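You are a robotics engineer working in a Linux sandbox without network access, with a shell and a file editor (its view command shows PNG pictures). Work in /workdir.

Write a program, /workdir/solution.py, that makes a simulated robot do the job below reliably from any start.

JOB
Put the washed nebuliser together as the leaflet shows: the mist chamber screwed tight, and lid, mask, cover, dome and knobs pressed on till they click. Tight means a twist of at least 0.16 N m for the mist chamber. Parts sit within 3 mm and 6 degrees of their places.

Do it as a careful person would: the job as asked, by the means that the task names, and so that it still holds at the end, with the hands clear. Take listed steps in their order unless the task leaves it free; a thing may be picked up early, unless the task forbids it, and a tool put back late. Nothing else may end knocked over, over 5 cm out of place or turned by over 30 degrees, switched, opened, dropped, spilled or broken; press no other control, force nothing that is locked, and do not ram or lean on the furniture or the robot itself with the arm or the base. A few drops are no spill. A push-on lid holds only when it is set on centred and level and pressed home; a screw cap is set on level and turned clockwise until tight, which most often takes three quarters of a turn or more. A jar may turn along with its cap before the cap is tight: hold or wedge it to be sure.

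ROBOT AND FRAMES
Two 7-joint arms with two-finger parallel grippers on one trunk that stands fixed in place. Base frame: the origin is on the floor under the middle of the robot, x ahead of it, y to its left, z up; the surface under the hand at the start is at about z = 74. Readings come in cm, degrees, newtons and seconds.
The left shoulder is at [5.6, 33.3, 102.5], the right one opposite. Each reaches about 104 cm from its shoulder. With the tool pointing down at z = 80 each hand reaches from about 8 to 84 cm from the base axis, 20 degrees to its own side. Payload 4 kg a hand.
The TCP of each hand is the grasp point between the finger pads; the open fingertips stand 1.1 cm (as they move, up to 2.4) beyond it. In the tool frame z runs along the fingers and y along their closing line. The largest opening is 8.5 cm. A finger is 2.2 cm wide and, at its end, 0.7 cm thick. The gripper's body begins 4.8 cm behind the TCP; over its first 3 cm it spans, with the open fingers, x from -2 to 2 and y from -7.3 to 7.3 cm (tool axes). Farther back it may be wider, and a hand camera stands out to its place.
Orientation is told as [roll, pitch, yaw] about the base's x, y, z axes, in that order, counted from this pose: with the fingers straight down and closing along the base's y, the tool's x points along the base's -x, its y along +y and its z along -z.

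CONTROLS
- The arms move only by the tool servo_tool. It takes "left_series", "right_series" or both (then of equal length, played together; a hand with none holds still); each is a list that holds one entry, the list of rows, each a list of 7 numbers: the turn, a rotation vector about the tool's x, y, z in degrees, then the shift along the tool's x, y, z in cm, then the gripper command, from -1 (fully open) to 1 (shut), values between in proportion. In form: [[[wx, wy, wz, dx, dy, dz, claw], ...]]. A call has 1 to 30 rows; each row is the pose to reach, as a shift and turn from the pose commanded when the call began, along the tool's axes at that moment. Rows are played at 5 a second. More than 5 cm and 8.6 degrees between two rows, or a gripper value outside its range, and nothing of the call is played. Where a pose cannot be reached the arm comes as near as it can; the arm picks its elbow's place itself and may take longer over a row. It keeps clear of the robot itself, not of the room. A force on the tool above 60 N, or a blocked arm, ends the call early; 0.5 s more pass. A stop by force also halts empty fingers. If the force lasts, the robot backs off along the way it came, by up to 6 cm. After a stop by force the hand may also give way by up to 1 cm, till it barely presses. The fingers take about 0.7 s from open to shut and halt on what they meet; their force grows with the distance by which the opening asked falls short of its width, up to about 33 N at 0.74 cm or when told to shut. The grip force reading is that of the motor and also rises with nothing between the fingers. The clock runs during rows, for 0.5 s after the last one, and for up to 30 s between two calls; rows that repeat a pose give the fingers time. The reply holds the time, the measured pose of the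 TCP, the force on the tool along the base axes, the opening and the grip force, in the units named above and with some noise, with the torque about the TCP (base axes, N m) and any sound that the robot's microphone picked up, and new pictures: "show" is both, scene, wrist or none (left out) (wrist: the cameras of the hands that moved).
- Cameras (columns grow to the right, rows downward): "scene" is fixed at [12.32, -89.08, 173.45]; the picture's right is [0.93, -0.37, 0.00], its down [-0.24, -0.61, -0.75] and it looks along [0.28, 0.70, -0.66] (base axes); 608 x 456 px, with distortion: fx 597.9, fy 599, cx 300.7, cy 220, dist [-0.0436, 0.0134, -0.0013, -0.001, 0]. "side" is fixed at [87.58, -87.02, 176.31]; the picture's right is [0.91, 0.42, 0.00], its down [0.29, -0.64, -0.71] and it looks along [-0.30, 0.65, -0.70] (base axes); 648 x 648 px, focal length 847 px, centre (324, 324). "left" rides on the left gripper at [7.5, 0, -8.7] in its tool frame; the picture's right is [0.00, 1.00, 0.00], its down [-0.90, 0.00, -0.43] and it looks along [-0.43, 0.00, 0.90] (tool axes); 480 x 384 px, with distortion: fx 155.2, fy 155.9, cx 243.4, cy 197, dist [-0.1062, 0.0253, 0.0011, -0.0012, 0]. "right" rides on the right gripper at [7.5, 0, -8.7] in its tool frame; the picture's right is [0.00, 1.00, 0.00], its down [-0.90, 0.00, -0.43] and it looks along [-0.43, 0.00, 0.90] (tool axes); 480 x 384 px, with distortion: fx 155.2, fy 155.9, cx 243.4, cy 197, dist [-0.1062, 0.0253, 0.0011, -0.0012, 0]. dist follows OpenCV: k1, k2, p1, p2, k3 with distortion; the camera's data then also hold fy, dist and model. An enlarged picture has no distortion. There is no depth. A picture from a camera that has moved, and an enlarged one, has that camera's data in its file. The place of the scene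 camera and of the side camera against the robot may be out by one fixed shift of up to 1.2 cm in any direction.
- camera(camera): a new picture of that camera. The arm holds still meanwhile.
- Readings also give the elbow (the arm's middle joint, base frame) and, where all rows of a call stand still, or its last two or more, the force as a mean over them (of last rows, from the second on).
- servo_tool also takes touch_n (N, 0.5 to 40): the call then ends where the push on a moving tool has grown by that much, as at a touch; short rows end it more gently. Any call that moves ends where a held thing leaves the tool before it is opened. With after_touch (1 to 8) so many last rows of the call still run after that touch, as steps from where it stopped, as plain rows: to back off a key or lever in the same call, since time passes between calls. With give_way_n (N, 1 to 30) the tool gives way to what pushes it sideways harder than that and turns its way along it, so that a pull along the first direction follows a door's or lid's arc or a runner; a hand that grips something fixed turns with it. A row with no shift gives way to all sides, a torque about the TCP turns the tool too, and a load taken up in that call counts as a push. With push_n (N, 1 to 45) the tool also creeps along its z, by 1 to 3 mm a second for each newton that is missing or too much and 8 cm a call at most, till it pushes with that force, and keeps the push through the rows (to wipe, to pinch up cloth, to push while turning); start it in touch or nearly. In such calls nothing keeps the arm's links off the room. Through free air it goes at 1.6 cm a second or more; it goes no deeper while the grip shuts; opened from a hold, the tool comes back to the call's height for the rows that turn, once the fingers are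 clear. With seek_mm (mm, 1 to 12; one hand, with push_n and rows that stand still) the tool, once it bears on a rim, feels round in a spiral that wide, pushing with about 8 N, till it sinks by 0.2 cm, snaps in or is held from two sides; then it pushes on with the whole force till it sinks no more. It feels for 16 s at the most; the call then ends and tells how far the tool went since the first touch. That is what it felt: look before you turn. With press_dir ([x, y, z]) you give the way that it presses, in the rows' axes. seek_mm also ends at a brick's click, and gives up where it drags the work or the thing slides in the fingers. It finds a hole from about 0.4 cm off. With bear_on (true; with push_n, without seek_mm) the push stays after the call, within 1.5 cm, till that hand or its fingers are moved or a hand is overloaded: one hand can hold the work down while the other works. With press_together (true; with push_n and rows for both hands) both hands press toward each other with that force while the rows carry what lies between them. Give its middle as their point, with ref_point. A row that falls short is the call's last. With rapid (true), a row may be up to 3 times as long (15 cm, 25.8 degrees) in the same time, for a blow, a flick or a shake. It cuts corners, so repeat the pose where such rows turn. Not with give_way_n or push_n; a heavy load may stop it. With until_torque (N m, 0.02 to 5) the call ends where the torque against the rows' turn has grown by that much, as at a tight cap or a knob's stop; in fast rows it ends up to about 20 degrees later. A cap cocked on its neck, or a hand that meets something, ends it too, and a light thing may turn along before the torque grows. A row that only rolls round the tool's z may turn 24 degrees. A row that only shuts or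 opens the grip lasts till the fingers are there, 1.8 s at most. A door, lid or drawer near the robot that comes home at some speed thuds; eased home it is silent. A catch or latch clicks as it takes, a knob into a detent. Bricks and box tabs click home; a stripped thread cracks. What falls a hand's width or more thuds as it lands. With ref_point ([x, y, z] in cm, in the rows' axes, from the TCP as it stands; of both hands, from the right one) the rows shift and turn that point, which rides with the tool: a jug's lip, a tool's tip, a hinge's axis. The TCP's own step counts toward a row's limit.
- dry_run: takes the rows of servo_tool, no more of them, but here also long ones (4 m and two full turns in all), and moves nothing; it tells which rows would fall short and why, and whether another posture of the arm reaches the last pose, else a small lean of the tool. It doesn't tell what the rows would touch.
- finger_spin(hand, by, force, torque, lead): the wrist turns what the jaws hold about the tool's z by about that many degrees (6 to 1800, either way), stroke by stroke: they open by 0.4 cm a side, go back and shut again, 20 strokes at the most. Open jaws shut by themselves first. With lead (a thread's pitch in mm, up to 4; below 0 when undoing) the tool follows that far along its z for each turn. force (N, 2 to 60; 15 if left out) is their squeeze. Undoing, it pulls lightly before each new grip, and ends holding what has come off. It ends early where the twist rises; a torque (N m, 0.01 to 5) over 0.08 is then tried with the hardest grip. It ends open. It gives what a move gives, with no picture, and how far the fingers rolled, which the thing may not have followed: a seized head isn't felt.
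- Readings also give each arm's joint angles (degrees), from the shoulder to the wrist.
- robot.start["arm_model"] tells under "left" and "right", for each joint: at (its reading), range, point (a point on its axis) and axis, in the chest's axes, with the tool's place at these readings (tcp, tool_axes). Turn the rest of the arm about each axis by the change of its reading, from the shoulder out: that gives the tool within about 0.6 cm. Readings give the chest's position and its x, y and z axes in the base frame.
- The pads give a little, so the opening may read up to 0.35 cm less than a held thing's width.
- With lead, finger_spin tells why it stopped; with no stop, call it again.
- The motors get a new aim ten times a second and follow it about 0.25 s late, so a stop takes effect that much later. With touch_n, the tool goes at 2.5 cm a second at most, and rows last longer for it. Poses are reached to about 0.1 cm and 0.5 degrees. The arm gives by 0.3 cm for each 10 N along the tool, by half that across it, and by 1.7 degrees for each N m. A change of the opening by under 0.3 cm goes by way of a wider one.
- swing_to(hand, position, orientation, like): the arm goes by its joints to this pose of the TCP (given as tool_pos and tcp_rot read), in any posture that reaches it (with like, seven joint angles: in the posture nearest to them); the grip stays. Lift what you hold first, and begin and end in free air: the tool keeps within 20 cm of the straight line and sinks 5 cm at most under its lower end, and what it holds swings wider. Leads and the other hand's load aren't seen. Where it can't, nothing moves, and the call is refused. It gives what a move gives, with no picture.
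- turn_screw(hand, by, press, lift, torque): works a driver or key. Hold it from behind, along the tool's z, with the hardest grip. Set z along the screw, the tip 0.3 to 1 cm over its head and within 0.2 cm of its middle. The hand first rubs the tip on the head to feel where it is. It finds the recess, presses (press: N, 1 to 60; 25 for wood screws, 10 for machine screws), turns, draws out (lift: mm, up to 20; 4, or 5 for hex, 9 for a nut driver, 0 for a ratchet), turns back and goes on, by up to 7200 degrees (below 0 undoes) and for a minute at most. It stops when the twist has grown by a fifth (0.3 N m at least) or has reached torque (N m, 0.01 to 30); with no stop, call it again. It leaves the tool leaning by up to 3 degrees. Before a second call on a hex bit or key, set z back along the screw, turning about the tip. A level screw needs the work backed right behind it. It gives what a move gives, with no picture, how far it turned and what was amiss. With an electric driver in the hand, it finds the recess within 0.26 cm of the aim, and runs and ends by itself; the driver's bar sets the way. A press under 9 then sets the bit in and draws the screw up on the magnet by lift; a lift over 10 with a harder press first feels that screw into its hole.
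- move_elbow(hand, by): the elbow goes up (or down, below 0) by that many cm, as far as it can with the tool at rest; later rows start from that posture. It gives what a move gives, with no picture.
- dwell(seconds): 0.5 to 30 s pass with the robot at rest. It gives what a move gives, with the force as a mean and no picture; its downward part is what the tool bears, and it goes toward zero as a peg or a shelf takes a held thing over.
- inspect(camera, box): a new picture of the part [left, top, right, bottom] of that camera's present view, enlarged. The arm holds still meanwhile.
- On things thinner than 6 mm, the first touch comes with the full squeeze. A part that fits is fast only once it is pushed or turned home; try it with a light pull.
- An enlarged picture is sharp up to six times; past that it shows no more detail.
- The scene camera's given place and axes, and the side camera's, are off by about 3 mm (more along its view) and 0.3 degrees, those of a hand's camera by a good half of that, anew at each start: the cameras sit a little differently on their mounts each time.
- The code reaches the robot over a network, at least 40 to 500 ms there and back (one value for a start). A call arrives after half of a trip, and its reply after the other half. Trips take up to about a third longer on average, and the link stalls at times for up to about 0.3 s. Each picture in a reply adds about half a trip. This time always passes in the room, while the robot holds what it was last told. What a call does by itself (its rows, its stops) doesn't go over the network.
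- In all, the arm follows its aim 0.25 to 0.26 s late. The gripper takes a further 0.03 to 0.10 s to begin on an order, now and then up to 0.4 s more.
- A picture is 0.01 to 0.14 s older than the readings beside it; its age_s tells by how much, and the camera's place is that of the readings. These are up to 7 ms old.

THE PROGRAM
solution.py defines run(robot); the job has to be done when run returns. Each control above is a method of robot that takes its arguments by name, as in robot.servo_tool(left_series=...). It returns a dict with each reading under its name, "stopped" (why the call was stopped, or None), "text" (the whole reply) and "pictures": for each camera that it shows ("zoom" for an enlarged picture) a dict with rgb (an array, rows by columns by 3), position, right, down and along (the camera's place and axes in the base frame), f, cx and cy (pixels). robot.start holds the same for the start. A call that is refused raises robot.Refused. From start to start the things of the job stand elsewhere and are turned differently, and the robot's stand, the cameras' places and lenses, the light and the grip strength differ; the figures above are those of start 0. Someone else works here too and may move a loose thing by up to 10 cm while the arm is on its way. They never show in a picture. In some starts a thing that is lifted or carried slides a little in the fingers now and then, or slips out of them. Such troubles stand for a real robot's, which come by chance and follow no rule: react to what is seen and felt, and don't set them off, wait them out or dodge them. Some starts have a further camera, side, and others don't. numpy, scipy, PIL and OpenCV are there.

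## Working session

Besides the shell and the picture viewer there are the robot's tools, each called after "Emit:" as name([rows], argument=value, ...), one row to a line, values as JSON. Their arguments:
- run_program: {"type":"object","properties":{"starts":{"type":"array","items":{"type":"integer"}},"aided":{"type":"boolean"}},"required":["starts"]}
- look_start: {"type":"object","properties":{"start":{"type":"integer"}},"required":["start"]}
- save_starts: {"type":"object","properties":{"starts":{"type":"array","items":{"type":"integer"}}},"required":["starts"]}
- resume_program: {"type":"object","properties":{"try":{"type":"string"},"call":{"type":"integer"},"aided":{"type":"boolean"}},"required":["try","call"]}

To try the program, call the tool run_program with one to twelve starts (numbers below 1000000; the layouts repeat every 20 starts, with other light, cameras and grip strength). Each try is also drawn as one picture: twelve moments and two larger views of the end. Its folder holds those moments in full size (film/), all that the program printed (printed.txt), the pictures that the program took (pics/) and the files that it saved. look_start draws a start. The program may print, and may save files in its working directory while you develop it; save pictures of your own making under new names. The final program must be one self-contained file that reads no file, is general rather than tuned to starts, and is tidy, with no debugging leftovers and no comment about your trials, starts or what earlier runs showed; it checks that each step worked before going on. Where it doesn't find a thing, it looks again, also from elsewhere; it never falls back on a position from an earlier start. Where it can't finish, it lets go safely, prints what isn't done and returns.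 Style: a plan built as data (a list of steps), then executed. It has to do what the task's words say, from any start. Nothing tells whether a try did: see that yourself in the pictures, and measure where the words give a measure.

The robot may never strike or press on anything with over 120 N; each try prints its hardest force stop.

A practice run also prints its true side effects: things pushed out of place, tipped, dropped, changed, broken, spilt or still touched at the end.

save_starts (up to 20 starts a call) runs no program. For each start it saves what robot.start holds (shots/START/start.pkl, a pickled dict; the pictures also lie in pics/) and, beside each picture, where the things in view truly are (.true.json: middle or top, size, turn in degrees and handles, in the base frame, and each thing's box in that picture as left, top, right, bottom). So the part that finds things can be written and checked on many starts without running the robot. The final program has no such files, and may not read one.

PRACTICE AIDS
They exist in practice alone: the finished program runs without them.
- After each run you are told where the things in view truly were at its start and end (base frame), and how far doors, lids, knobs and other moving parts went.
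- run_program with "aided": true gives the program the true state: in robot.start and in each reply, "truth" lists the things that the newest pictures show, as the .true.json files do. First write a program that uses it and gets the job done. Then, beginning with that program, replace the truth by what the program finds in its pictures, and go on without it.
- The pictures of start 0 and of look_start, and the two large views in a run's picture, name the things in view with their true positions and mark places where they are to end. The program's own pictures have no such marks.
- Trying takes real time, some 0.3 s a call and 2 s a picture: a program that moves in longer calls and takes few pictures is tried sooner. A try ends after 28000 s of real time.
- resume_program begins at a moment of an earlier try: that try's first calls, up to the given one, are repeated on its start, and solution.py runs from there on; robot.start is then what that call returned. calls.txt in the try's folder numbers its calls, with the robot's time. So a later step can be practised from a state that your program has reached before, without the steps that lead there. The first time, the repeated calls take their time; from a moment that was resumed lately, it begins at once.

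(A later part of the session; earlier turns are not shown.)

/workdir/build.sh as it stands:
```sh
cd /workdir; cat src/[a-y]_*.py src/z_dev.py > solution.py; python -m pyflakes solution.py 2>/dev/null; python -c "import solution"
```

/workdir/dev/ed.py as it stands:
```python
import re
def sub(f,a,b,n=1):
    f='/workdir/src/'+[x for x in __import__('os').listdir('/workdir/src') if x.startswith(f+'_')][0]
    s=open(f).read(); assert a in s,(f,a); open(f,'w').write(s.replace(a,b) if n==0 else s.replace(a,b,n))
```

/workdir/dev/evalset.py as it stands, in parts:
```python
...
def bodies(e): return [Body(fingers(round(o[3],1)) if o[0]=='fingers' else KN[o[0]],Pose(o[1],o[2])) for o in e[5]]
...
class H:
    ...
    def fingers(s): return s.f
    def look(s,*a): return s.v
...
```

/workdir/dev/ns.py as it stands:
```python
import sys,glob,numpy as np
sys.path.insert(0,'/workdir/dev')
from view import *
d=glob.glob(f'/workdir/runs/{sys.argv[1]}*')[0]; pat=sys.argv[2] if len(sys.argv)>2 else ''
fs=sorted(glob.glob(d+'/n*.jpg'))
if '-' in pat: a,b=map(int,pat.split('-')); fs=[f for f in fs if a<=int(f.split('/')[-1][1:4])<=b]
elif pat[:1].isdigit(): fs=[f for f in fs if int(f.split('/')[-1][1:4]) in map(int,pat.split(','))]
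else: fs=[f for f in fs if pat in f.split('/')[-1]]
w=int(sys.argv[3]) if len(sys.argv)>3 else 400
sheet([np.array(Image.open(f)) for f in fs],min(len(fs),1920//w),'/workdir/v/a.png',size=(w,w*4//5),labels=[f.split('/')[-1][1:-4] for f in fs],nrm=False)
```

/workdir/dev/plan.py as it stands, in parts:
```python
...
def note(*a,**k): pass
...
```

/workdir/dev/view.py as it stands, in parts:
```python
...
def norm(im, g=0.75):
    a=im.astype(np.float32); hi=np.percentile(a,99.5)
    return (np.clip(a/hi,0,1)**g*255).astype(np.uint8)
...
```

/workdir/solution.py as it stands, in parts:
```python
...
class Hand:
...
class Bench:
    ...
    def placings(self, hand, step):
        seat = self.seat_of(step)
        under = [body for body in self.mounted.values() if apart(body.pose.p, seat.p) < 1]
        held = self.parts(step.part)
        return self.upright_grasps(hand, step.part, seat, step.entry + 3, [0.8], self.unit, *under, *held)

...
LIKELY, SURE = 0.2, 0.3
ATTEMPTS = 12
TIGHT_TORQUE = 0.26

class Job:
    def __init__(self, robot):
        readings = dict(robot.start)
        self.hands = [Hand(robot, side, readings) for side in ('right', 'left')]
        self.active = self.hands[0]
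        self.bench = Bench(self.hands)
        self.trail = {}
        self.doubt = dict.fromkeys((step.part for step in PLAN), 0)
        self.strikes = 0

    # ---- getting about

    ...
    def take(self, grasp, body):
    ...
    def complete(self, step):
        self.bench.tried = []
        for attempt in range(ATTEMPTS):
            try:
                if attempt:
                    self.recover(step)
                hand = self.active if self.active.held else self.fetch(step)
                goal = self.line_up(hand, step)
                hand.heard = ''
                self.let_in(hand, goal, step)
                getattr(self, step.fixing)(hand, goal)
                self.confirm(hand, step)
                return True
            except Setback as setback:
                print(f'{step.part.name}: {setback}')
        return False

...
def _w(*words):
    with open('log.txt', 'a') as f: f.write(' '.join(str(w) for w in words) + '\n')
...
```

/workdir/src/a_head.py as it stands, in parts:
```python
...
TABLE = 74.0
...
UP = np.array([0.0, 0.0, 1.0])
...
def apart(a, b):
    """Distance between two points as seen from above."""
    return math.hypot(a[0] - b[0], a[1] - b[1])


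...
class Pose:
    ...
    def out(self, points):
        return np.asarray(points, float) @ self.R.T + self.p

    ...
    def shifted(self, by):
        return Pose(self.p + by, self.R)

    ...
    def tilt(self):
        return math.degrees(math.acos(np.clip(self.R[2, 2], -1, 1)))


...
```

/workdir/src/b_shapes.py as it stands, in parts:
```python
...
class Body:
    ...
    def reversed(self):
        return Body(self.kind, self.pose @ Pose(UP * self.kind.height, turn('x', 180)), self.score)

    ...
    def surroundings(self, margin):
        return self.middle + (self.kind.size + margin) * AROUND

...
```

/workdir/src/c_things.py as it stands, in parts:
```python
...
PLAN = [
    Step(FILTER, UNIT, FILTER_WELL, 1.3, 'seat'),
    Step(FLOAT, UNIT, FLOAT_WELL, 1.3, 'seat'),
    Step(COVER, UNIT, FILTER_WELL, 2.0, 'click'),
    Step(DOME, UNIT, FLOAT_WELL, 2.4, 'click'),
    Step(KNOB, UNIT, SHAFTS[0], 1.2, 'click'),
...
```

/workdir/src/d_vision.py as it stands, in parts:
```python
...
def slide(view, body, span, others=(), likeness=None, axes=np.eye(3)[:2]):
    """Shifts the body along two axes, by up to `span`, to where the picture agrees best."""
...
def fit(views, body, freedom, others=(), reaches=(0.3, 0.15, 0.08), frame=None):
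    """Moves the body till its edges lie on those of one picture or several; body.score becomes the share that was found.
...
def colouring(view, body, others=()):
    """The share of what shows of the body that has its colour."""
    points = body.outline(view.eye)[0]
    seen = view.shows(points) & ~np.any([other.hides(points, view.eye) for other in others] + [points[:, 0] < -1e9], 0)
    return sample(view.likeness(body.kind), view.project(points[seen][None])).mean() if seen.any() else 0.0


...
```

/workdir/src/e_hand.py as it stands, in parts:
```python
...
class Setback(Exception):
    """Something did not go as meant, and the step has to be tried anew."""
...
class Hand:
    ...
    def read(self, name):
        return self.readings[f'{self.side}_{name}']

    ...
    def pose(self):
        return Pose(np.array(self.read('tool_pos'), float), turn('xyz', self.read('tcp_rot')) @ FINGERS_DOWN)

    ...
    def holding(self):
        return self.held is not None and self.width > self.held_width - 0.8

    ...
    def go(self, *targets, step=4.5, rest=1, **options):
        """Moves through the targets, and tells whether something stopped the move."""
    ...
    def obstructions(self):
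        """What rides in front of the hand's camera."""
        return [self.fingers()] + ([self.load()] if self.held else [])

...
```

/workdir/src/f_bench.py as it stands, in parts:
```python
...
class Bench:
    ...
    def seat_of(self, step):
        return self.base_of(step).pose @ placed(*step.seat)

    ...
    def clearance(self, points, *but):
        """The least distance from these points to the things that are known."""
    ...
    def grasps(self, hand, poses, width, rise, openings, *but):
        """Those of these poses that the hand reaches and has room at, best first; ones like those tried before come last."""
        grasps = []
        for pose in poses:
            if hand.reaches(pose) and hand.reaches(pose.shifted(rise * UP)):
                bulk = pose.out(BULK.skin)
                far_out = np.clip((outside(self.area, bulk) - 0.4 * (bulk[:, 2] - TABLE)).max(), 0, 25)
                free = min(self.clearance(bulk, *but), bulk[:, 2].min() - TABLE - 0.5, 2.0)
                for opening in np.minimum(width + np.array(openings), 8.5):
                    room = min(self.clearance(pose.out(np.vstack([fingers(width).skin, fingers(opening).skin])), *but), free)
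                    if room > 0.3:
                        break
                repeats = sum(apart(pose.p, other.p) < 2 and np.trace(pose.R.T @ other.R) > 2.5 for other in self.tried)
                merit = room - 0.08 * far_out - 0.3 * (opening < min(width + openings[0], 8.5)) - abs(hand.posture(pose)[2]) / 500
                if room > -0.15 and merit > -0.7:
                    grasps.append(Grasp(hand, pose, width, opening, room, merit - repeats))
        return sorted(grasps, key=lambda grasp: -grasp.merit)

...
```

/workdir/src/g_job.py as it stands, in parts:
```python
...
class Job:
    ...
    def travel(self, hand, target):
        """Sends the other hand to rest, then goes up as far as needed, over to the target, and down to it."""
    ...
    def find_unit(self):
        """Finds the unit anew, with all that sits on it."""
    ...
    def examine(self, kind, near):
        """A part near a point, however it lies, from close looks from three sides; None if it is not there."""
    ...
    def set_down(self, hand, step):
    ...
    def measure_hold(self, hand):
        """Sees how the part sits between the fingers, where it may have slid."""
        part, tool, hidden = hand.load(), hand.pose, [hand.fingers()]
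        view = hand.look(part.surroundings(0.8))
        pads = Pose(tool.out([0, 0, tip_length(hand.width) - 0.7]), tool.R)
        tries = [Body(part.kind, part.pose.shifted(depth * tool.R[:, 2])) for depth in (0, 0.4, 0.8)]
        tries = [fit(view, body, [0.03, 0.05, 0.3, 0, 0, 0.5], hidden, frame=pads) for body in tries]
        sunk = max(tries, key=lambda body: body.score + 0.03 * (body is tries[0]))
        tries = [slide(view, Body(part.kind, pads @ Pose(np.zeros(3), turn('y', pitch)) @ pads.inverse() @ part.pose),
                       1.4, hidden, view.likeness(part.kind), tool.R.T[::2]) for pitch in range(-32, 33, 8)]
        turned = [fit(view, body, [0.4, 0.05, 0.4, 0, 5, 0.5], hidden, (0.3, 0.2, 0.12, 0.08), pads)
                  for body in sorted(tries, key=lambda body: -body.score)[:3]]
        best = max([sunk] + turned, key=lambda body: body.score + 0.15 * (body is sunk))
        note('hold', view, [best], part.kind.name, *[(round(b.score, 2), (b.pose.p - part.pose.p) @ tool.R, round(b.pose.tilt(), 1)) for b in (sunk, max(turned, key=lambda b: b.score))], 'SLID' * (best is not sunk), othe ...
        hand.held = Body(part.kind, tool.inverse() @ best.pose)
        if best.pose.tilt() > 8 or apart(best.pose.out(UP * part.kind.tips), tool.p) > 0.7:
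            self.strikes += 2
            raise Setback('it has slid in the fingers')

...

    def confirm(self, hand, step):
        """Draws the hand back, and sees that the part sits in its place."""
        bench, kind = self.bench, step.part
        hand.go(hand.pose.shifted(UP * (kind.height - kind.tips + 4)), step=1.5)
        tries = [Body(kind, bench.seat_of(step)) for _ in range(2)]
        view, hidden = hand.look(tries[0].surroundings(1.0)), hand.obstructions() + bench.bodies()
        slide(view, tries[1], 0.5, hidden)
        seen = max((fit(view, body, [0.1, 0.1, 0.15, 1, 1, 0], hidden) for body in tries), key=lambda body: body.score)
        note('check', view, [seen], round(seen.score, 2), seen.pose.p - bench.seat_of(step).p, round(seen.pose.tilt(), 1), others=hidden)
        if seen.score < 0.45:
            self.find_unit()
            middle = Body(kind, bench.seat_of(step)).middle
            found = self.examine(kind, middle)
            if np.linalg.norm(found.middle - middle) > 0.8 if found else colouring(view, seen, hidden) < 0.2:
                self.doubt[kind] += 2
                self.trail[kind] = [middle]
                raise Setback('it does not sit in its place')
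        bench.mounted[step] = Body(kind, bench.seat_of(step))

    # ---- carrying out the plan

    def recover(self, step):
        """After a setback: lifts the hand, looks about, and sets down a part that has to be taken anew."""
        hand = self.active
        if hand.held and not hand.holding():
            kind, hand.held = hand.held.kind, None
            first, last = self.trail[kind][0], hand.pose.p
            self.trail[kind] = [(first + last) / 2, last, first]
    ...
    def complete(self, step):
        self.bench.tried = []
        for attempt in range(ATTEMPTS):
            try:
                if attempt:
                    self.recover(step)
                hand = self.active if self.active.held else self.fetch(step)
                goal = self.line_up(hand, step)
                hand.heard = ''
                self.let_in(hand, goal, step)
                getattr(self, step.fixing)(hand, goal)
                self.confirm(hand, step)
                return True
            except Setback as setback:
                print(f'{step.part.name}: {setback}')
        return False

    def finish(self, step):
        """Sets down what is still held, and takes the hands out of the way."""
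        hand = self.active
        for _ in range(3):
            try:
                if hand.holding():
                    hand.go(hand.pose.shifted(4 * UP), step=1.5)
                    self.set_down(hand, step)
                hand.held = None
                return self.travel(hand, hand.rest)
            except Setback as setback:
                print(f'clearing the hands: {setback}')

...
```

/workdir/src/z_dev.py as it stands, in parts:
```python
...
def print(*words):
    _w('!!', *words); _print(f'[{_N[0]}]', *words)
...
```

View /workdir/v/a.png

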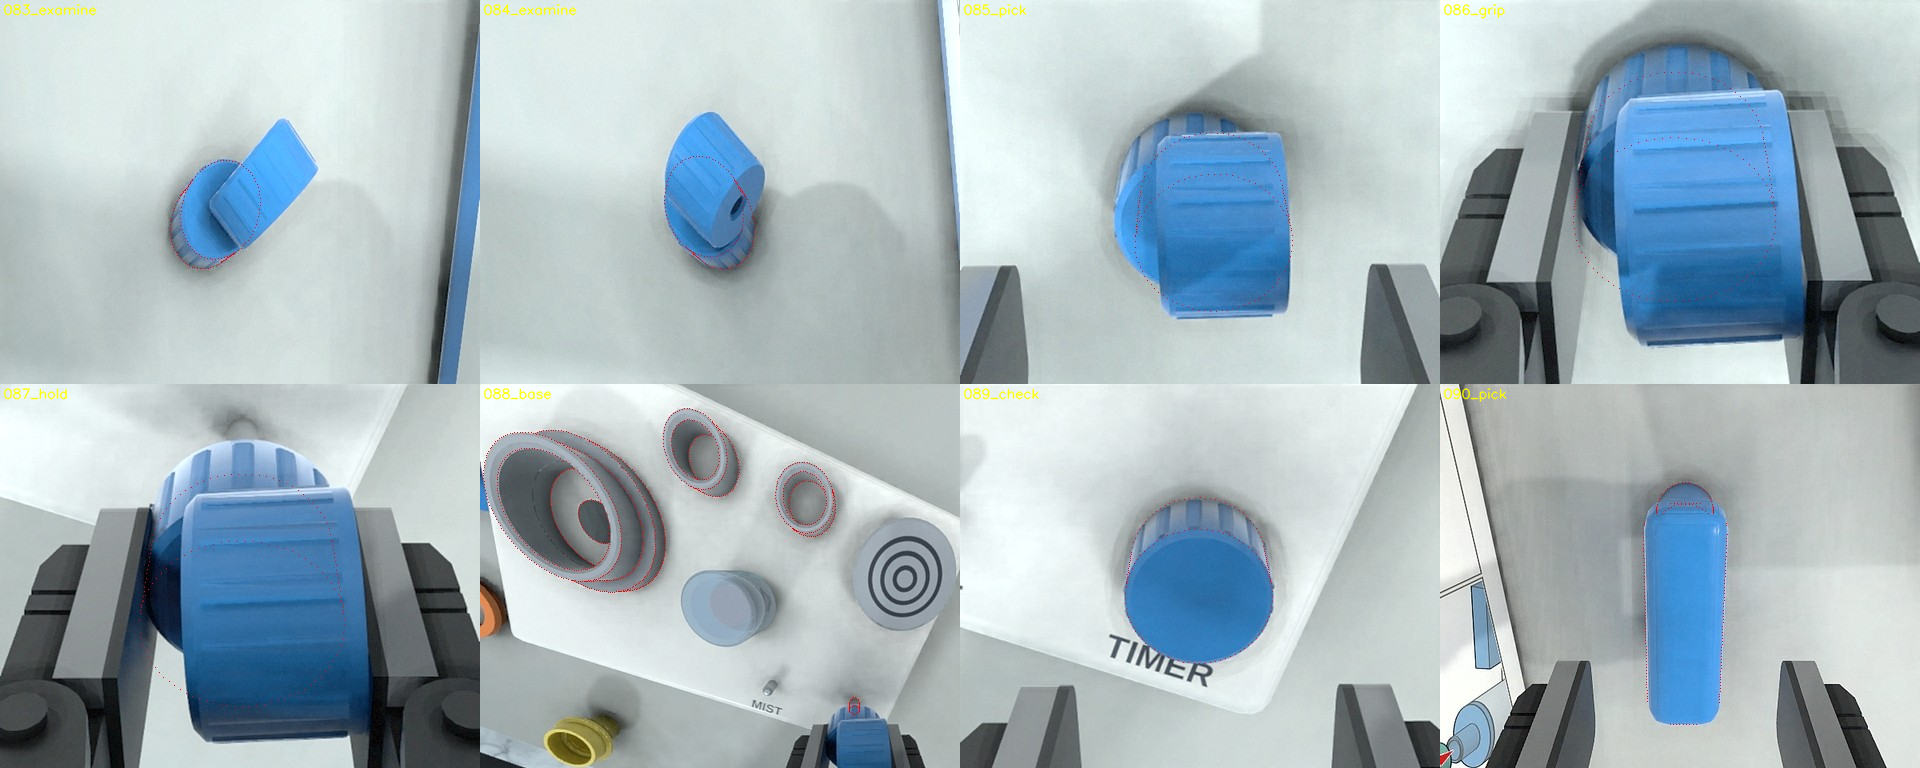

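```bash
cd /workdir && awk '/^#\[6[4-9]\]/{p=1} /^#\[91\]/{p=0} p' runs/019_start2/log.txt | grep -v " servo " | cut -c1-170; cat dev/t6.py; python dev/ns.py 019_start2 67-82 320
```

```text
#[64] hold float dome (0.93, array([-0.  ,  0.01,  0.  ]), 0.3) (0.94, array([-0.01,  0.01,  0.  ]), 0.5) 
#[65] base 0.81 [-0.1  -0.12  0.  ]
#    touch 3 [-0.01 -0.03  1.24]
#    touch 7 [-0.06 -0.01  0.02]
#    press 12 [-0.05 -0.    0.02] snap
#[66] check 0.95 [0.01 0.02 0.02] 0.2
#[67] pick control knob right 0.97 [-0.26 -0.25  0.  ] 2.0 2.0
#[68] grip 0.96 [ 0.01  0.04 -0.  ]
#[69] hold control knob (0.92, array([-0.  ,  0.03, -0.05]), 0.3) (0.89, array([-0.24, -0.  ,  0.25]), 3.4) 
#[70] base 0.84 [-0.    0.04  0.  ]
#    touch 3 [0.02 0.02 0.17]
#    press 12 [0.01 0.03 0.06] snap
#[71] check 0.96 [0.01 0.02 0.05] 0.5
694.2 l swing n=0 {'hand': 'left', 'position': [38.0, 50.0, 104.0], 'orientation': [0.0, 0.0, 89.99999999999999], 'like': [-27.965508643424748, 20.0, 0.0, 85.0, 0.0, 75.0
#[72] pick control knob left 1.0 [0.09 0.05 0.  ] 1.7 2.0
#[73] grip 0.98 [0.02 0.03 0.  ]
!! DROP control knob 19 21
!! control knob: it left the fingers
#[74] unit 0.82 [0.09 0.07 0.  ]
#[75] search control knob [] [array([52.24, -6.55, 81.95]), array([53.77, -6.63, 81.95]), array([50.71, -6.47, 81.95])]
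#[76] examine control knob 0.87 0.67 [52.24 -6.55 81.95] [52.05 -6.45 82.34] 91
#[77] examine control knob 0.87 0.67 [52.24 -6.55 81.95] [52.05 -6.45 82.34] 91
#[78] examine control knob 0.87 0.67 [52.24 -6.55 81.95] [52.05 -6.45 82.34] 91
#[79] pick control knob right 0.56 [-0.74  1.5   0.  ] 0.2 2.0
#[80] grip 0.62 [-0.02  0.04  0.02]
#    down [40.   -4.99 76.75] 0 75.88 1.7
#[81] search control knob [] [array([40.35, -4.96, 75.2 ]), array([42.25, -4.36, 75.2 ])]
#[82] examine control knob 0.7 0.69 [40.35 -4.96 75.2 ] [39.98 -5.12 74.88] 0
#[83] examine control knob 0.7 0.69 [40.35 -4.96 75.2 ] [39.98 -5.12 74.88] 0
#[84] examine control knob 0.7 0.69 [40.35 -4.96 75.2 ] [39.98 -5.12 74.88] 0
#[85] pick control knob right 0.6 [-0.09 -0.53  0.  ] 2.0 2.0
#[86] grip 0.43 [-0.01  0.03  0.  ]
#[87] hold control knob (0.55, array([-0.  , -0.  , -0.14]), 0.1) (0.69, array([ 0.48,  0.01, -1.99]), 32.5) 
#[88] base 0.85 [-0.12 -0.09  0.  ]
#    touch 3 [0.02 0.05 1.35]
#    touch 7 [-0.04  0.02  1.33]
#    seek [-0.39 -0.09  0.32]
#    press 12 [-0.42 -0.11  0.08] snap
#[89] check 0.98 [-0.02  0.05  0.06] 0.5
#[90] pick air duct left 0.79 [0.06 0.09 0.  ] 1.7 2.0

import random
ATTEMPTS = 6
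def run(robot):
    _insp = robot.inspect
    def insp(**a):
        r = _insp(**a); _T['truth'] = r.get('truth'); return r
    robot.inspect = insp
    job = Job(robot); job.begin()
    rng = random.Random(int(job.bench.unit.pose.p[0] * 1000)); todo = {s for s in PLAN if rng.random() < DROP_SHARE}
    line_up = job.line_up
    def dropping_line_up(hand, step):
        play = hand.play
        def dropping(rows, **o):
            if step in todo and len(rows) > 3:
                todo.remove(step); k = rng.randint(1, len(rows) - 1); wide = 1 - 2 * min(8.5, hand.width + 1.2) / 8.5
                rows = [[*r[:6], wide if i >= k else r[6]] for i, r in enumerate(rows)]
                play(rows, **o); play([[0] * 6 + [wide]] * 2)
                _w('!! DROP', step.part.name, k, len(rows))
                return play([[0] * 6 + [1]] * 2)
            return play(rows, **o)
        hand.play = dropping
        try: return line_up(hand, step)
        finally: hand.play = play
    job.line_up = dropping_line_up
    try:
        for step in PLAN:
            if step.onto is not UNIT and not any(b.kind is step.onto for b in job.bench.mounted.values()): continue
            if not job.complete(step):
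                print('FAILED', step.part.name); job.finish(step)
        job.finish(None)
    except Exception: _w('!!', traceback.format_exc()); raise
    finally: pickle.dump(_LOG, open('notes.pkl', 'wb'))
DROP_SHARE = 0.4
```

View /workdir/v/a.png

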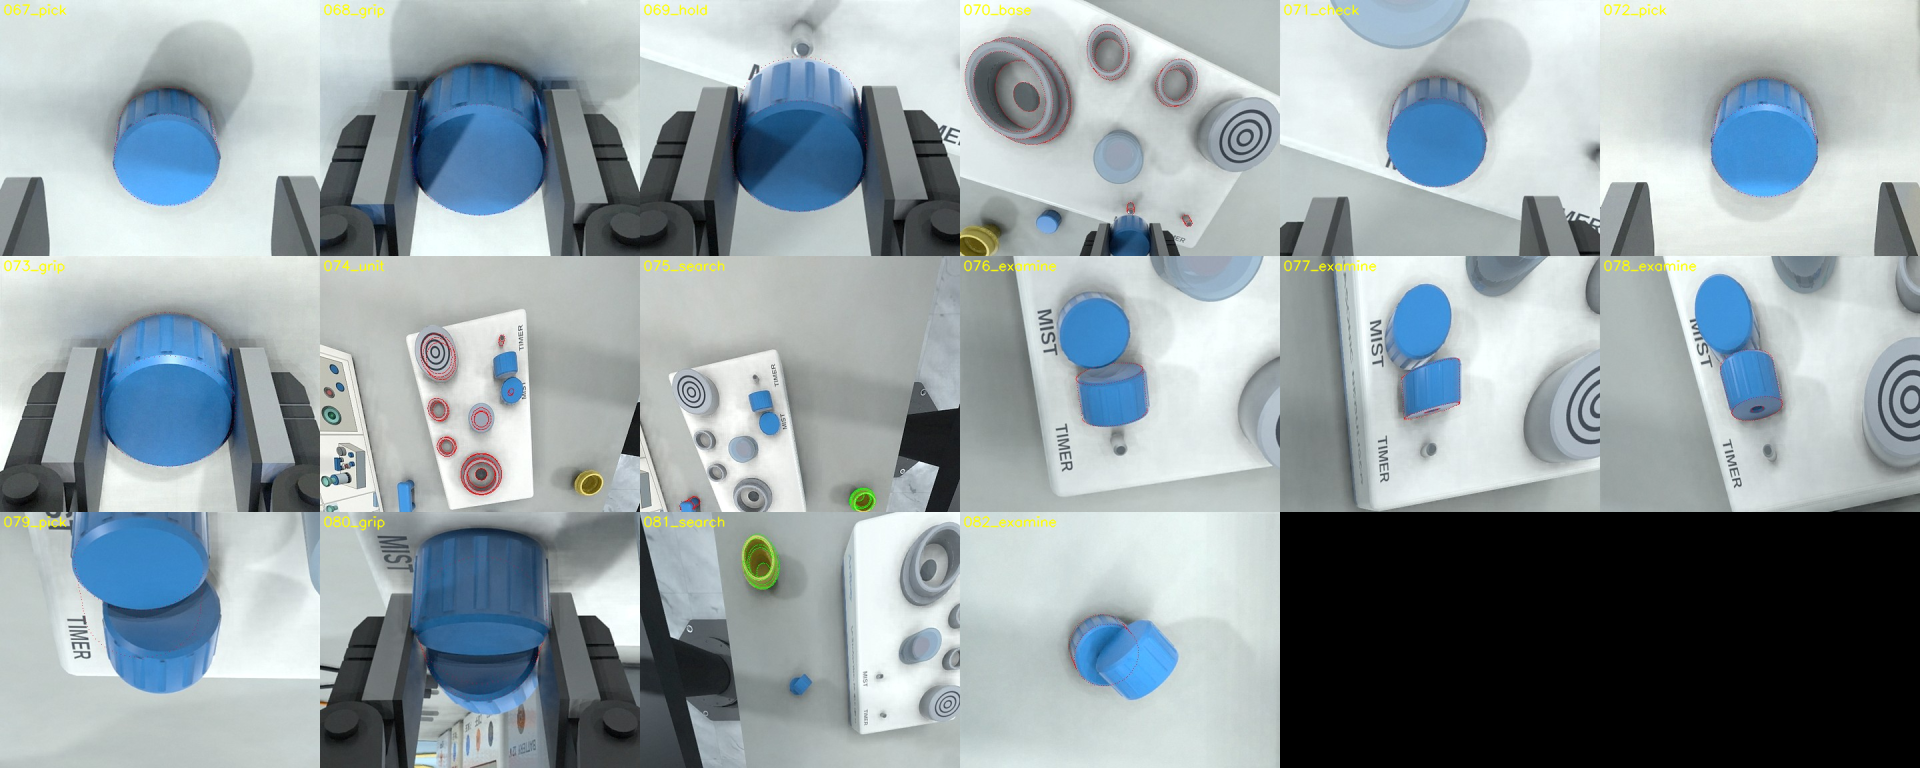

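```bash
cd /workdir && python - <<'E'
exec(open('/workdir/dev/ed.py').read())
sub('f','''                free = min(self.clearance(bulk, *but), bulk[:, 2].min() - TABLE - 0.5, 2.0)
''','''                between = pose.out(fingers(width).skin * [1, 0.3, 1])
                free = min(self.clearance(np.vstack([bulk, between]), *but), bulk[:, 2].min() - TABLE - 0.5, 2.0)
''')
sub('g','''        if best.pose.tilt() > 8 or apart(best.pose.out(UP * part.kind.tips), tool.p) > 0.7:''',
'''        if best.score < 0.5 or best.pose.tilt() > 8 or apart(best.pose.out(UP * part.kind.tips), tool.p) > 0.7:''')
s=open('/workdir/src/g_job.py').read()
a=s.index('    def confirm(self'); b=s.index('    # ---- carrying out')
s=s[:a]+'''    def confirm(self, step):
        """Sees whether the step's part sits in its place, and notes it there if so."""
        hand, bench, kind = self.active, self.bench, step.part
        tries = [Body(kind, bench.seat_of(step)) for _ in range(2)]
        view, hidden = hand.look(tries[0].surroundings(1.0)), hand.obstructions() + bench.bodies()
        slide(view, tries[1], 0.5, hidden)
        seen = max((fit(view, body, [0.1, 0.1, 0.15, 1, 1, 0], hidden) for body in tries), key=lambda body: body.score)
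        note('check', view, [seen], round(seen.score, 2), seen.pose.p - bench.seat_of(step).p, round(seen.pose.tilt(), 1), others=hidden)
        if seen.score < 0.45:
            self.find_unit()
            middle = Body(kind, bench.seat_of(step)).middle
            found = self.examine(kind, middle)
            if np.linalg.norm(found.middle - middle) > 0.8 if found else colouring(view, seen, hidden) < 0.2:
                self.doubt[kind] += 2
                self.trail[kind] = [middle]
                return False
        bench.mounted[step] = Body(kind, bench.seat_of(step))
        return True

'''+s[b:]
s=s.replace('''                self.confirm(hand, step)
                return True
''','''                hand.go(hand.pose.shifted(UP * (step.part.height - step.part.tips + 4)), step=1.5)
                if self.confirm(step):
                    return True
                raise Setback('it does not sit in its place')
''')
a=s.index('    def finish(self')
s=s[:a]+'''    def to_do(self):
        return [step for step in PLAN if step not in self.bench.mounted]

    def look_over(self):
        """Sees that the parts that show from outside still sit in their places, and strikes off those that do not."""
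        sound = []
        self.find_unit()
        for step in reversed(PLAN):
            middle = self.bench.mounted[step].middle
            if all(apart(middle, other) > 1.5 for other in sound):
                del self.bench.mounted[step]
                if self.confirm(step):
                    sound.append(middle)

    def finish(self):
        """Sets down what is still held, and takes the hands out of the way."""
        hand = self.active
        if hand.holding():
            hand.go(hand.pose.shifted(4 * UP), step=1.5)
            self.set_down(hand, self.to_do()[0])
        hand.held = None
        self.travel(hand, hand.rest)


def insist(action):
    """Tries an action up to three times, and tells whether it went through."""
    for _ in range(3):
        try:
            action()
            return True
        except Setback as setback:
            print(f'{action.__name__}: {setback}')
    return False


def run(robot):
    job = Job(robot)
    if insist(job.survey):
        for _ in range(3):
            if job.to_do() and all(job.complete(step) for step in job.to_do()):
                insist(job.look_over)
            else:
                break
    insist(job.finish)
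    undone = ', '.join(step.part.name for step in job.to_do())
    print(f'Not done: {undone}' if undone else 'The nebuliser is put together.')
'''
s=s.replace('''            middle = self.bench.mounted[step].middle
            if all(apart(middle, other) > 1.5 for other in sound):
''','''            part = self.bench.mounted.get(step)
            if part and all(apart(part.middle, other.middle) > 1.5 for other in sound):
''').replace('sound.append(middle)','sound.append(part)')
open('/workdir/src/g_job.py','w').write(s)
E
sh build.sh; sed -i 's/job.begin()/insist(job.survey)/; s/job.finish(step)/insist(job.finish)/; s/        job.finish(None)/        insist(job.look_over); [job.complete(s) for s in job.to_do()]; insist(job.finish)/' dev/t6.py; time OMP_NUM_THREADS=1 python dev/plan.py | cut -c1-200; cat dev/lies.py
```

```text
0: cover[r2.0/1.8/10 r2.0/2.0/10 r2.0/2.0/0 > 0.6 7s] knob[r2.0/2.0/10 r2.0/2.0/10 l2.0/1.8/0 > 0.4 8s] cup[l2.0/1.8/10 l2.0/2.0/10 r2.0/2.0/0 > 2.0 12s] chamber[l2.0/1.9/10 l2.0/2.0/10 l2.0/2.0/0 > 2
1: float[r2.0/1.9/10 r2.0/1.9/10 r2.0/2.0/0 > 1.4 10s] duct[r2.0/1.8/10 r2.0/2.0/10 r2.0/2.0/0 > 0.9 1s] chamber[l2.0/2.0/10 l2.0/1.9/10 r2.0/2.0/0 > 2.0 7s]
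2:
3: knob[r2.0/1.4/10 r2.0/1.8/10 r2.0/1.8/0 > 0.4 7s]
4:
5: chamber[l2.0/1.7/0 l2.0/2.0/0 r2.0/2.0/0 > 2.0 10s]
6: knob[r2.0/2.0/10 r2.0/1.8/10 r2.0/1.9/0 > 0.4 7s] knob[r2.0/1.7/20 r2.0/1.8/20 r2.0/1.9/0 > 0.4 4s]
7: seal[r2.0/1.7/10 r2.0/1.9/10 r2.0/2.0/0 > 2.0 10s]
8:
9:
10:
11:
12: filter[r2.0/1.7/10 r2.0/1.7/10 r2.0/2.0/0 > 1.3 7s]
13:
14: knob[r2.0/1.8/10 r2.0/1.8/10 r2.0/2.0/0 > 0.4 5s] cup[l2.0/1.8/0 l2.0/2.0/0 r2.0/2.0/0 > 2.0 13s] guard[l2.0/1.8/0 l2.0/2.0/0 r2.0/2.0/0 > 2.0 7s] lid[l2.0/1.7/0 l2.0/2.0/0 r2.0/2.0/0 > 2.0 10s] m
15: lid[l1.8/1.4/10 l2.0/1.7/10 r2.0/2.0/0 > 2.0 10s]
16: cover[r2.0/1.5/10 r2.0/1.9/10 r2.0/1.9/0 > 0.6 6s] dome[r2.0/2.0/10 r2.0/1.9/10 r2.0/2.0/0 > 1.2 8s]
17:
18:
19:
exec(open('/workdir/dev/plan.py').read().split("def one")[0])
LIES={FILTER:[90],FLOAT:[90],COVER:[90,180],DOME:[90,180],KNOB:[90,180],DUCT:[90,180],SEAL:[90,180],CUP:[64,106,180],CHAMBER:[90,180],GUARD:[122],LID:[130,180],MASK:[73,180]}
def plan(b,body,step):
    t=time.time(); b.loose.append(body); g=b.moving_grasp(body,step)
    if not g: return 'NONE'
    held=Body(body.kind,g.pose.inverse()@body.pose); b.loose.remove(body); w=b.setting_down(g.hand,held,g.width,step)
    return f"w{g.width:.1f} lean{180-g.pose.tilt():.0f}>{180-w.pose.tilt():.0f} room{g.room:.1f} ->{(w.pose@held.pose).tilt():.0f} {time.time()-t:.0f}s"
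def one(a):
    kind,tilt=list(LIES)[a[0]],a[1]; out=f'{kind.name} {tilt}: '
    for n,yaw in ((4,20),(3,120)):
        job=make(n); b=job.bench; step=[s for s in PLAN if s.part is kind][0]
        for s in PLAN[:PLAN.index(step)]: b.loose.remove(b.parts(s.part)[0]); b.mounted[s]=Body(s.part,b.seat_of(s))
        old=b.parts(kind)[0]; b.loose.remove(old)
        body=Body(kind,Pose(old.pose.p,turn('z',yaw)@turn('x',tilt))); body.pose=body.pose.shifted([*(old.middle-body.middle)[:2],TABLE-body.foot()])
        out+=plan(b,body,step)+' | '
    return out
KN={k.name:k for k in NAMES.values()}
R=[(f[23:25]+f'.{i}',r) for f in sorted(glob.glob('/workdir/runs/016_start*/drops.pkl')) for i,r in enumerate(pickle.load(open(f,'rb'))) if len(r['views'])==4]
LOC=pickle.load(open('/workdir/dev/located.pkl','rb'))
def two(i):
    tag,r=R[i]; kind=KN[r['name']]; body=Body(kind,Pose(*LOC[i][1:]))
    if body.upright(): return ''
    job=make(int(tag[:2])); b=job.bench; b.unit.pose=Pose(*r['unit']); b.loose=[Body(KN[n],Pose(p,R)) for n,p,R in r['loose']]
    return f'{tag} {kind.name} {body.pose.tilt():.0f}@{body.middle[2]:.0f}: '+plan(b,body,Step(kind,UNIT,TANK,2,'seat'))+'\n'
if __name__=='__main__':
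    with Pool(2) as p:
        print('\n'.join(p.map(one,[(i,t) for i,k in enumerate(LIES) for t in LIES[k]],1)))
        print(''.join(p.map(two,range(len(R)),1)))
real	2m21.872s
user	4m33.299s
sys	0m1.006s
```

```bash
cd /workdir && python - <<'E'
exec(open('/workdir/dev/ed.py').read())
sub('g','''        self.strikes = 0

    # ---- getting''','''        self.strikes = self.vain_searches = 0

    # ---- getting''')
sub('g','''            self.doubt[kind] += 2
            raise Setback('it is nowhere to be seen')''','''            self.doubt[kind] += 2
            self.vain_searches += 1
            raise Setback('it is nowhere to be seen')''')
sub('g','''        self.bench.tried = []
        for attempt in range(ATTEMPTS):
            try:
''','''        self.bench.tried, self.vain_searches = [], 0
        for attempt in range(ATTEMPTS):
            if self.vain_searches >= SEARCHES:
                break
            try:
''')
sub('g','ATTEMPTS = 12\n','ATTEMPTS, SEARCHES = 12, 3\n')
E
sh build.sh
cat > dev/t7.py <<'E'

_look_over = Job.look_over; _once = set()
def look_over(self):
    if 'pull' not in _once:
        _once.add('pull'); b = self.bench
        step = PLAN[[4, 6, 12, 2][int(b.unit.pose.p[0] * 1000) % 4]]; body = b.mounted.pop(step); b.loose.append(body)
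        _w('!! PULL', step.part.name)
        g = max((g for h in self.hands for g in b.placings(h, step)[:1]), key=lambda g: g.merit)
        self.take(g, body); g.hand.go(g.hand.pose.shifted(4 * UP), step=0.5); self.set_down(g.hand, step)
        b.loose.clear(); b.mounted[step] = Body(step.part, b.seat_of(step))
    return _look_over(self)
Job.look_over = look_over
_c2 = Hand.call
def _faked(self, control, **a):
    r = _c2(self, control, **a)
    if control == 'finger_spin' and 'spin' not in _once:
        _once.add('spin'); r = dict(r); r['fingers rolled'] = 100; _w('!! FAKE STUCK')
    return r
Hand.call = _faked
_rel = Hand.release
def _release(self):
    _rel(self)
    if 'snap' in self.heard and 'pop' not in _once:
        _once.add('pop'); self.heard += 'pop'; _w('!! FAKE POP')
Hand.release = _release
E
cat dev/t7.py >> solution.py; python -c "import solution"
```

```text
(no output)
```

Emit:
run_program(starts=[42,48,49], aided=true)

```text
start 42: the program ran to its end; ended at 910 s after 443 calls; force stops 0; side effects: none; picture: runs/021_start42/film.png
truly, at the start (base frame, cm): nebuliser unit middle [55.1, 0.4, 78.6], turned -80.0 degrees; tank seal middle [42.3, 19.6, 74.7], turned 32.0 degrees; solution cup middle [35.2, 9.1, 75.8], turned 21.0 degrees; splash guard middle [50.5, 31.1, 75.6], turned 21.0 degrees; air duct middle [69.1, 12.4, 76.0], turned 84.0 degrees; air filter middle [37.1, -24.0, 75.0], turned 25.0 degrees; water float middle [47.4, -25.4, 75.2], turned 108.0 degrees; mist chamber middle [52.3, 42.0, 77.7], turned -152.0 degrees; chamber lid middle [52.8, 18.8, 75.7], turned 141.0 degrees; round face mask middle [40.8, 30.8, 76.7], turned 97.0 degrees; filter cover middle [72.9, -23.4, 75.2], turned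 167.0 degrees; float dome middle [47.5, -20.8, 75.7], turned -85.0 degrees; control knob middle [53.0, -22.1, 74.9], turned 141.0 degrees; control knob middle [41.4, 2.6, 74.9], turned 83.0 degrees; thumb nut middle [41.5, 49.0, 74.8], turned 90.0 degrees; battery pack middle [70.0, -47.0, 80.8], turned -90.0 degrees
truly, at the end (base frame, cm): nebuliser unit middle [55.0, 0.4, 78.6], turned -83.0 degrees; tank seal middle [55.0, 6.7, 83.1], turned 0.0 degrees; solution cup middle [55.0, 6.7, 83.4], turned 34.0 degrees; splash guard middle [55.0, 6.6, 88.7], turned -9.0 degrees; air duct middle [60.0, 0.2, 83.0], turned 97.0 degrees; air filter middle [59.6, -7.4, 82.0], turned 36.0 degrees; water float middle [54.8, -0.9, 82.2], turned 45.0 degrees; mist chamber middle [55.0, 6.6, 85.6], turned -66.0 degrees; chamber lid middle [55.0, 6.6, 90.3], turned 50.0 degrees; round face mask middle [55.0, 6.6, 92.5], turned 68.0 degrees; filter cover middle [59.6, -7.5, 82.3], turned 89.0 degrees; float dome middle [54.7, -0.8, 82.7], turned -73.0 degrees; control knob middle [50.9, -3.8, 81.9], turned 151.0 degrees; control knob middle [52.1, -8.8, 81.9], turned -145.0 degrees; thumb nut middle [41.5, 49.0, 74.8], turned 90.0 degrees; thumb nut middle [41.5, 55.0, 74.8], turned 90.0 degrees
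truly, parts that move: monitor switch turns from -10 (shut) to 10 (open) degrees: -10 at the start, -10 to -10 on the way, -10 at the end
[14] filter cover: it did not click
[52] mist chamber: it did not screw down tight
[102] The nebuliser is put together.

start 48: the program ran to its end; ended at 889 s after 465 calls; force stops 0; side effects: none; picture: runs/021_start48/film.png
truly, at the start (base frame, cm): nebuliser unit middle [47.7, -4.3, 78.6], turned -92.0 degrees; tank seal middle [50.1, 19.6, 74.7], turned -94.0 degrees; solution cup middle [60.5, 34.2, 75.8], turned 24.0 degrees; splash guard middle [32.4, 3.2, 75.6], turned -40.0 degrees; air duct middle [43.7, -33.4, 76.0], turned -174.0 degrees; air filter middle [34.6, -9.7, 75.0], turned -139.0 degrees; water float middle [56.6, -18.8, 75.2], turned -4.0 degrees; mist chamber middle [37.0, 32.8, 77.7], turned -116.0 degrees; chamber lid middle [59.7, 18.6, 75.7], turned 12.0 degrees; round face mask middle [46.1, 30.1, 76.7], turned -166.0 degrees; filter cover middle [53.7, -26.3, 75.2], turned -40.0 degrees; float dome middle [60.2, -11.4, 75.7], turned -86.0 degrees; control knob middle [39.7, -28.0, 74.9], turned 4.0 degrees; control knob middle [39.0, -21.9, 74.9], turned -140.0 degrees; battery pack middle [60.0, -52.0, 80.8], turned -90.0 degrees; nebuliser leaflet middle [75.6, -12.8, 87.3], turned -91.0 degrees
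truly, at the end (base frame, cm): nebuliser unit middle [47.7, -4.3, 78.6], turned -92.0 degrees; tank seal middle [48.7, 1.8, 83.1], turned -125.0 degrees; solution cup middle [48.7, 1.8, 83.4], turned 52.0 degrees; splash guard middle [48.6, 1.8, 88.7], turned -25.0 degrees; air duct middle [52.6, -5.4, 83.0], turned -92.0 degrees; air filter middle [51.0, -12.8, 82.0], turned -123.0 degrees; water float middle [47.3, -5.5, 82.2], turned 86.0 degrees; mist chamber middle [48.7, 1.9, 85.6], turned -15.0 degrees; chamber lid middle [48.7, 1.8, 90.3], turned 45.0 degrees; round face mask middle [48.7, 1.8, 92.5], turned 164.0 degrees; filter cover middle [51.0, -12.8, 82.3], turned -91.0 degrees; float dome middle [47.2, -5.5, 82.7], turned -72.0 degrees; control knob middle [42.9, -7.7, 81.9], turned 132.0 degrees; control knob middle [43.3, -13.0, 81.9], turned -139.0 degrees; winder cheek middle [47.0, 55.0, 76.8], turned -90.0 degrees; thumb nut middle [31.5, 50.0, 74.8], turned 90.0 degrees
[14] filter cover: it did not click
[52] mist chamber: it did not screw down tight
[102] The nebuliser is put together.

start 49: the program ran to its end; ended at 1097 s after 473 calls; force stops 0; side effects: none; picture: runs/021_start49/film.png
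truly, at the start (base frame, cm): nebuliser unit middle [48.9, -5.4, 78.6], turned -92.0 degrees; tank seal middle [41.3, 17.2, 74.7], turned 39.0 degrees; solution cup middle [51.0, 23.1, 75.8], turned 88.0 degrees; splash guard middle [57.2, 13.6, 75.6], turned 134.0 degrees; air duct middle [71.3, -36.4, 76.0], turned -109.0 degrees; air filter middle [41.0, -27.4, 75.0], turned -47.0 degrees; water float middle [48.9, -24.0, 75.2], turned 94.0 degrees; mist chamber middle [65.1, -1.1, 77.7], turned -135.0 degrees; chamber lid middle [60.7, 28.7, 75.7], turned -21.0 degrees; round face mask middle [31.9, 3.0, 76.7], turned 19.0 degrees; filter cover middle [65.3, -11.6, 75.2], turned 89.0 degrees; float dome middle [58.6, -21.5, 75.7], turned -177.0 degrees; control knob middle [62.7, -36.7, 74.9], turned 17.0 degrees; control knob middle [48.1, -32.5, 74.9], turned 174.0 degrees; nebuliser leaflet middle [80.9, 4.4, 87.3], turned -90.0 degrees; battery pack middle [65.0, -52.0, 80.8], turned -90.0 degrees
truly, at the end (base frame, cm): nebuliser unit middle [48.9, -5.3, 78.6], turned -92.0 degrees; tank seal middle [49.9, 0.8, 83.1], turned 23.0 degrees; solution cup middle [49.9, 0.8, 83.4], turned 74.0 degrees; splash guard middle [50.0, 0.9, 88.7], turned 119.0 degrees; air duct middle [53.8, -6.4, 83.0], turned -92.0 degrees; air filter middle [52.2, -13.9, 82.0], turned -46.0 degrees; water float middle [48.4, -6.5, 82.2], turned 176.0 degrees; mist chamber middle [49.9, 0.8, 85.6], turned -119.0 degrees; chamber lid middle [49.9, 0.8, 90.3], turned -10.0 degrees; round face mask middle [49.9, 0.8, 92.5], turned 34.0 degrees; filter cover middle [52.2, -13.9, 82.3], turned 88.0 degrees; float dome middle [48.5, -6.5, 82.7], turned -133.0 degrees; control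 knob middle [44.6, -14.0, 81.9], turned 47.0 degrees; control knob middle [44.2, -8.8, 81.9], turned -153.0 degrees; thumb nut middle [36.5, 50.0, 74.8], turned 90.0 degrees; thumb nut middle [36.5, 56.0, 74.8], turned 90.0 degrees
[14] filter cover: it did not click
[52] mist chamber: it did not screw down tight
[102] The nebuliser is put together.
```

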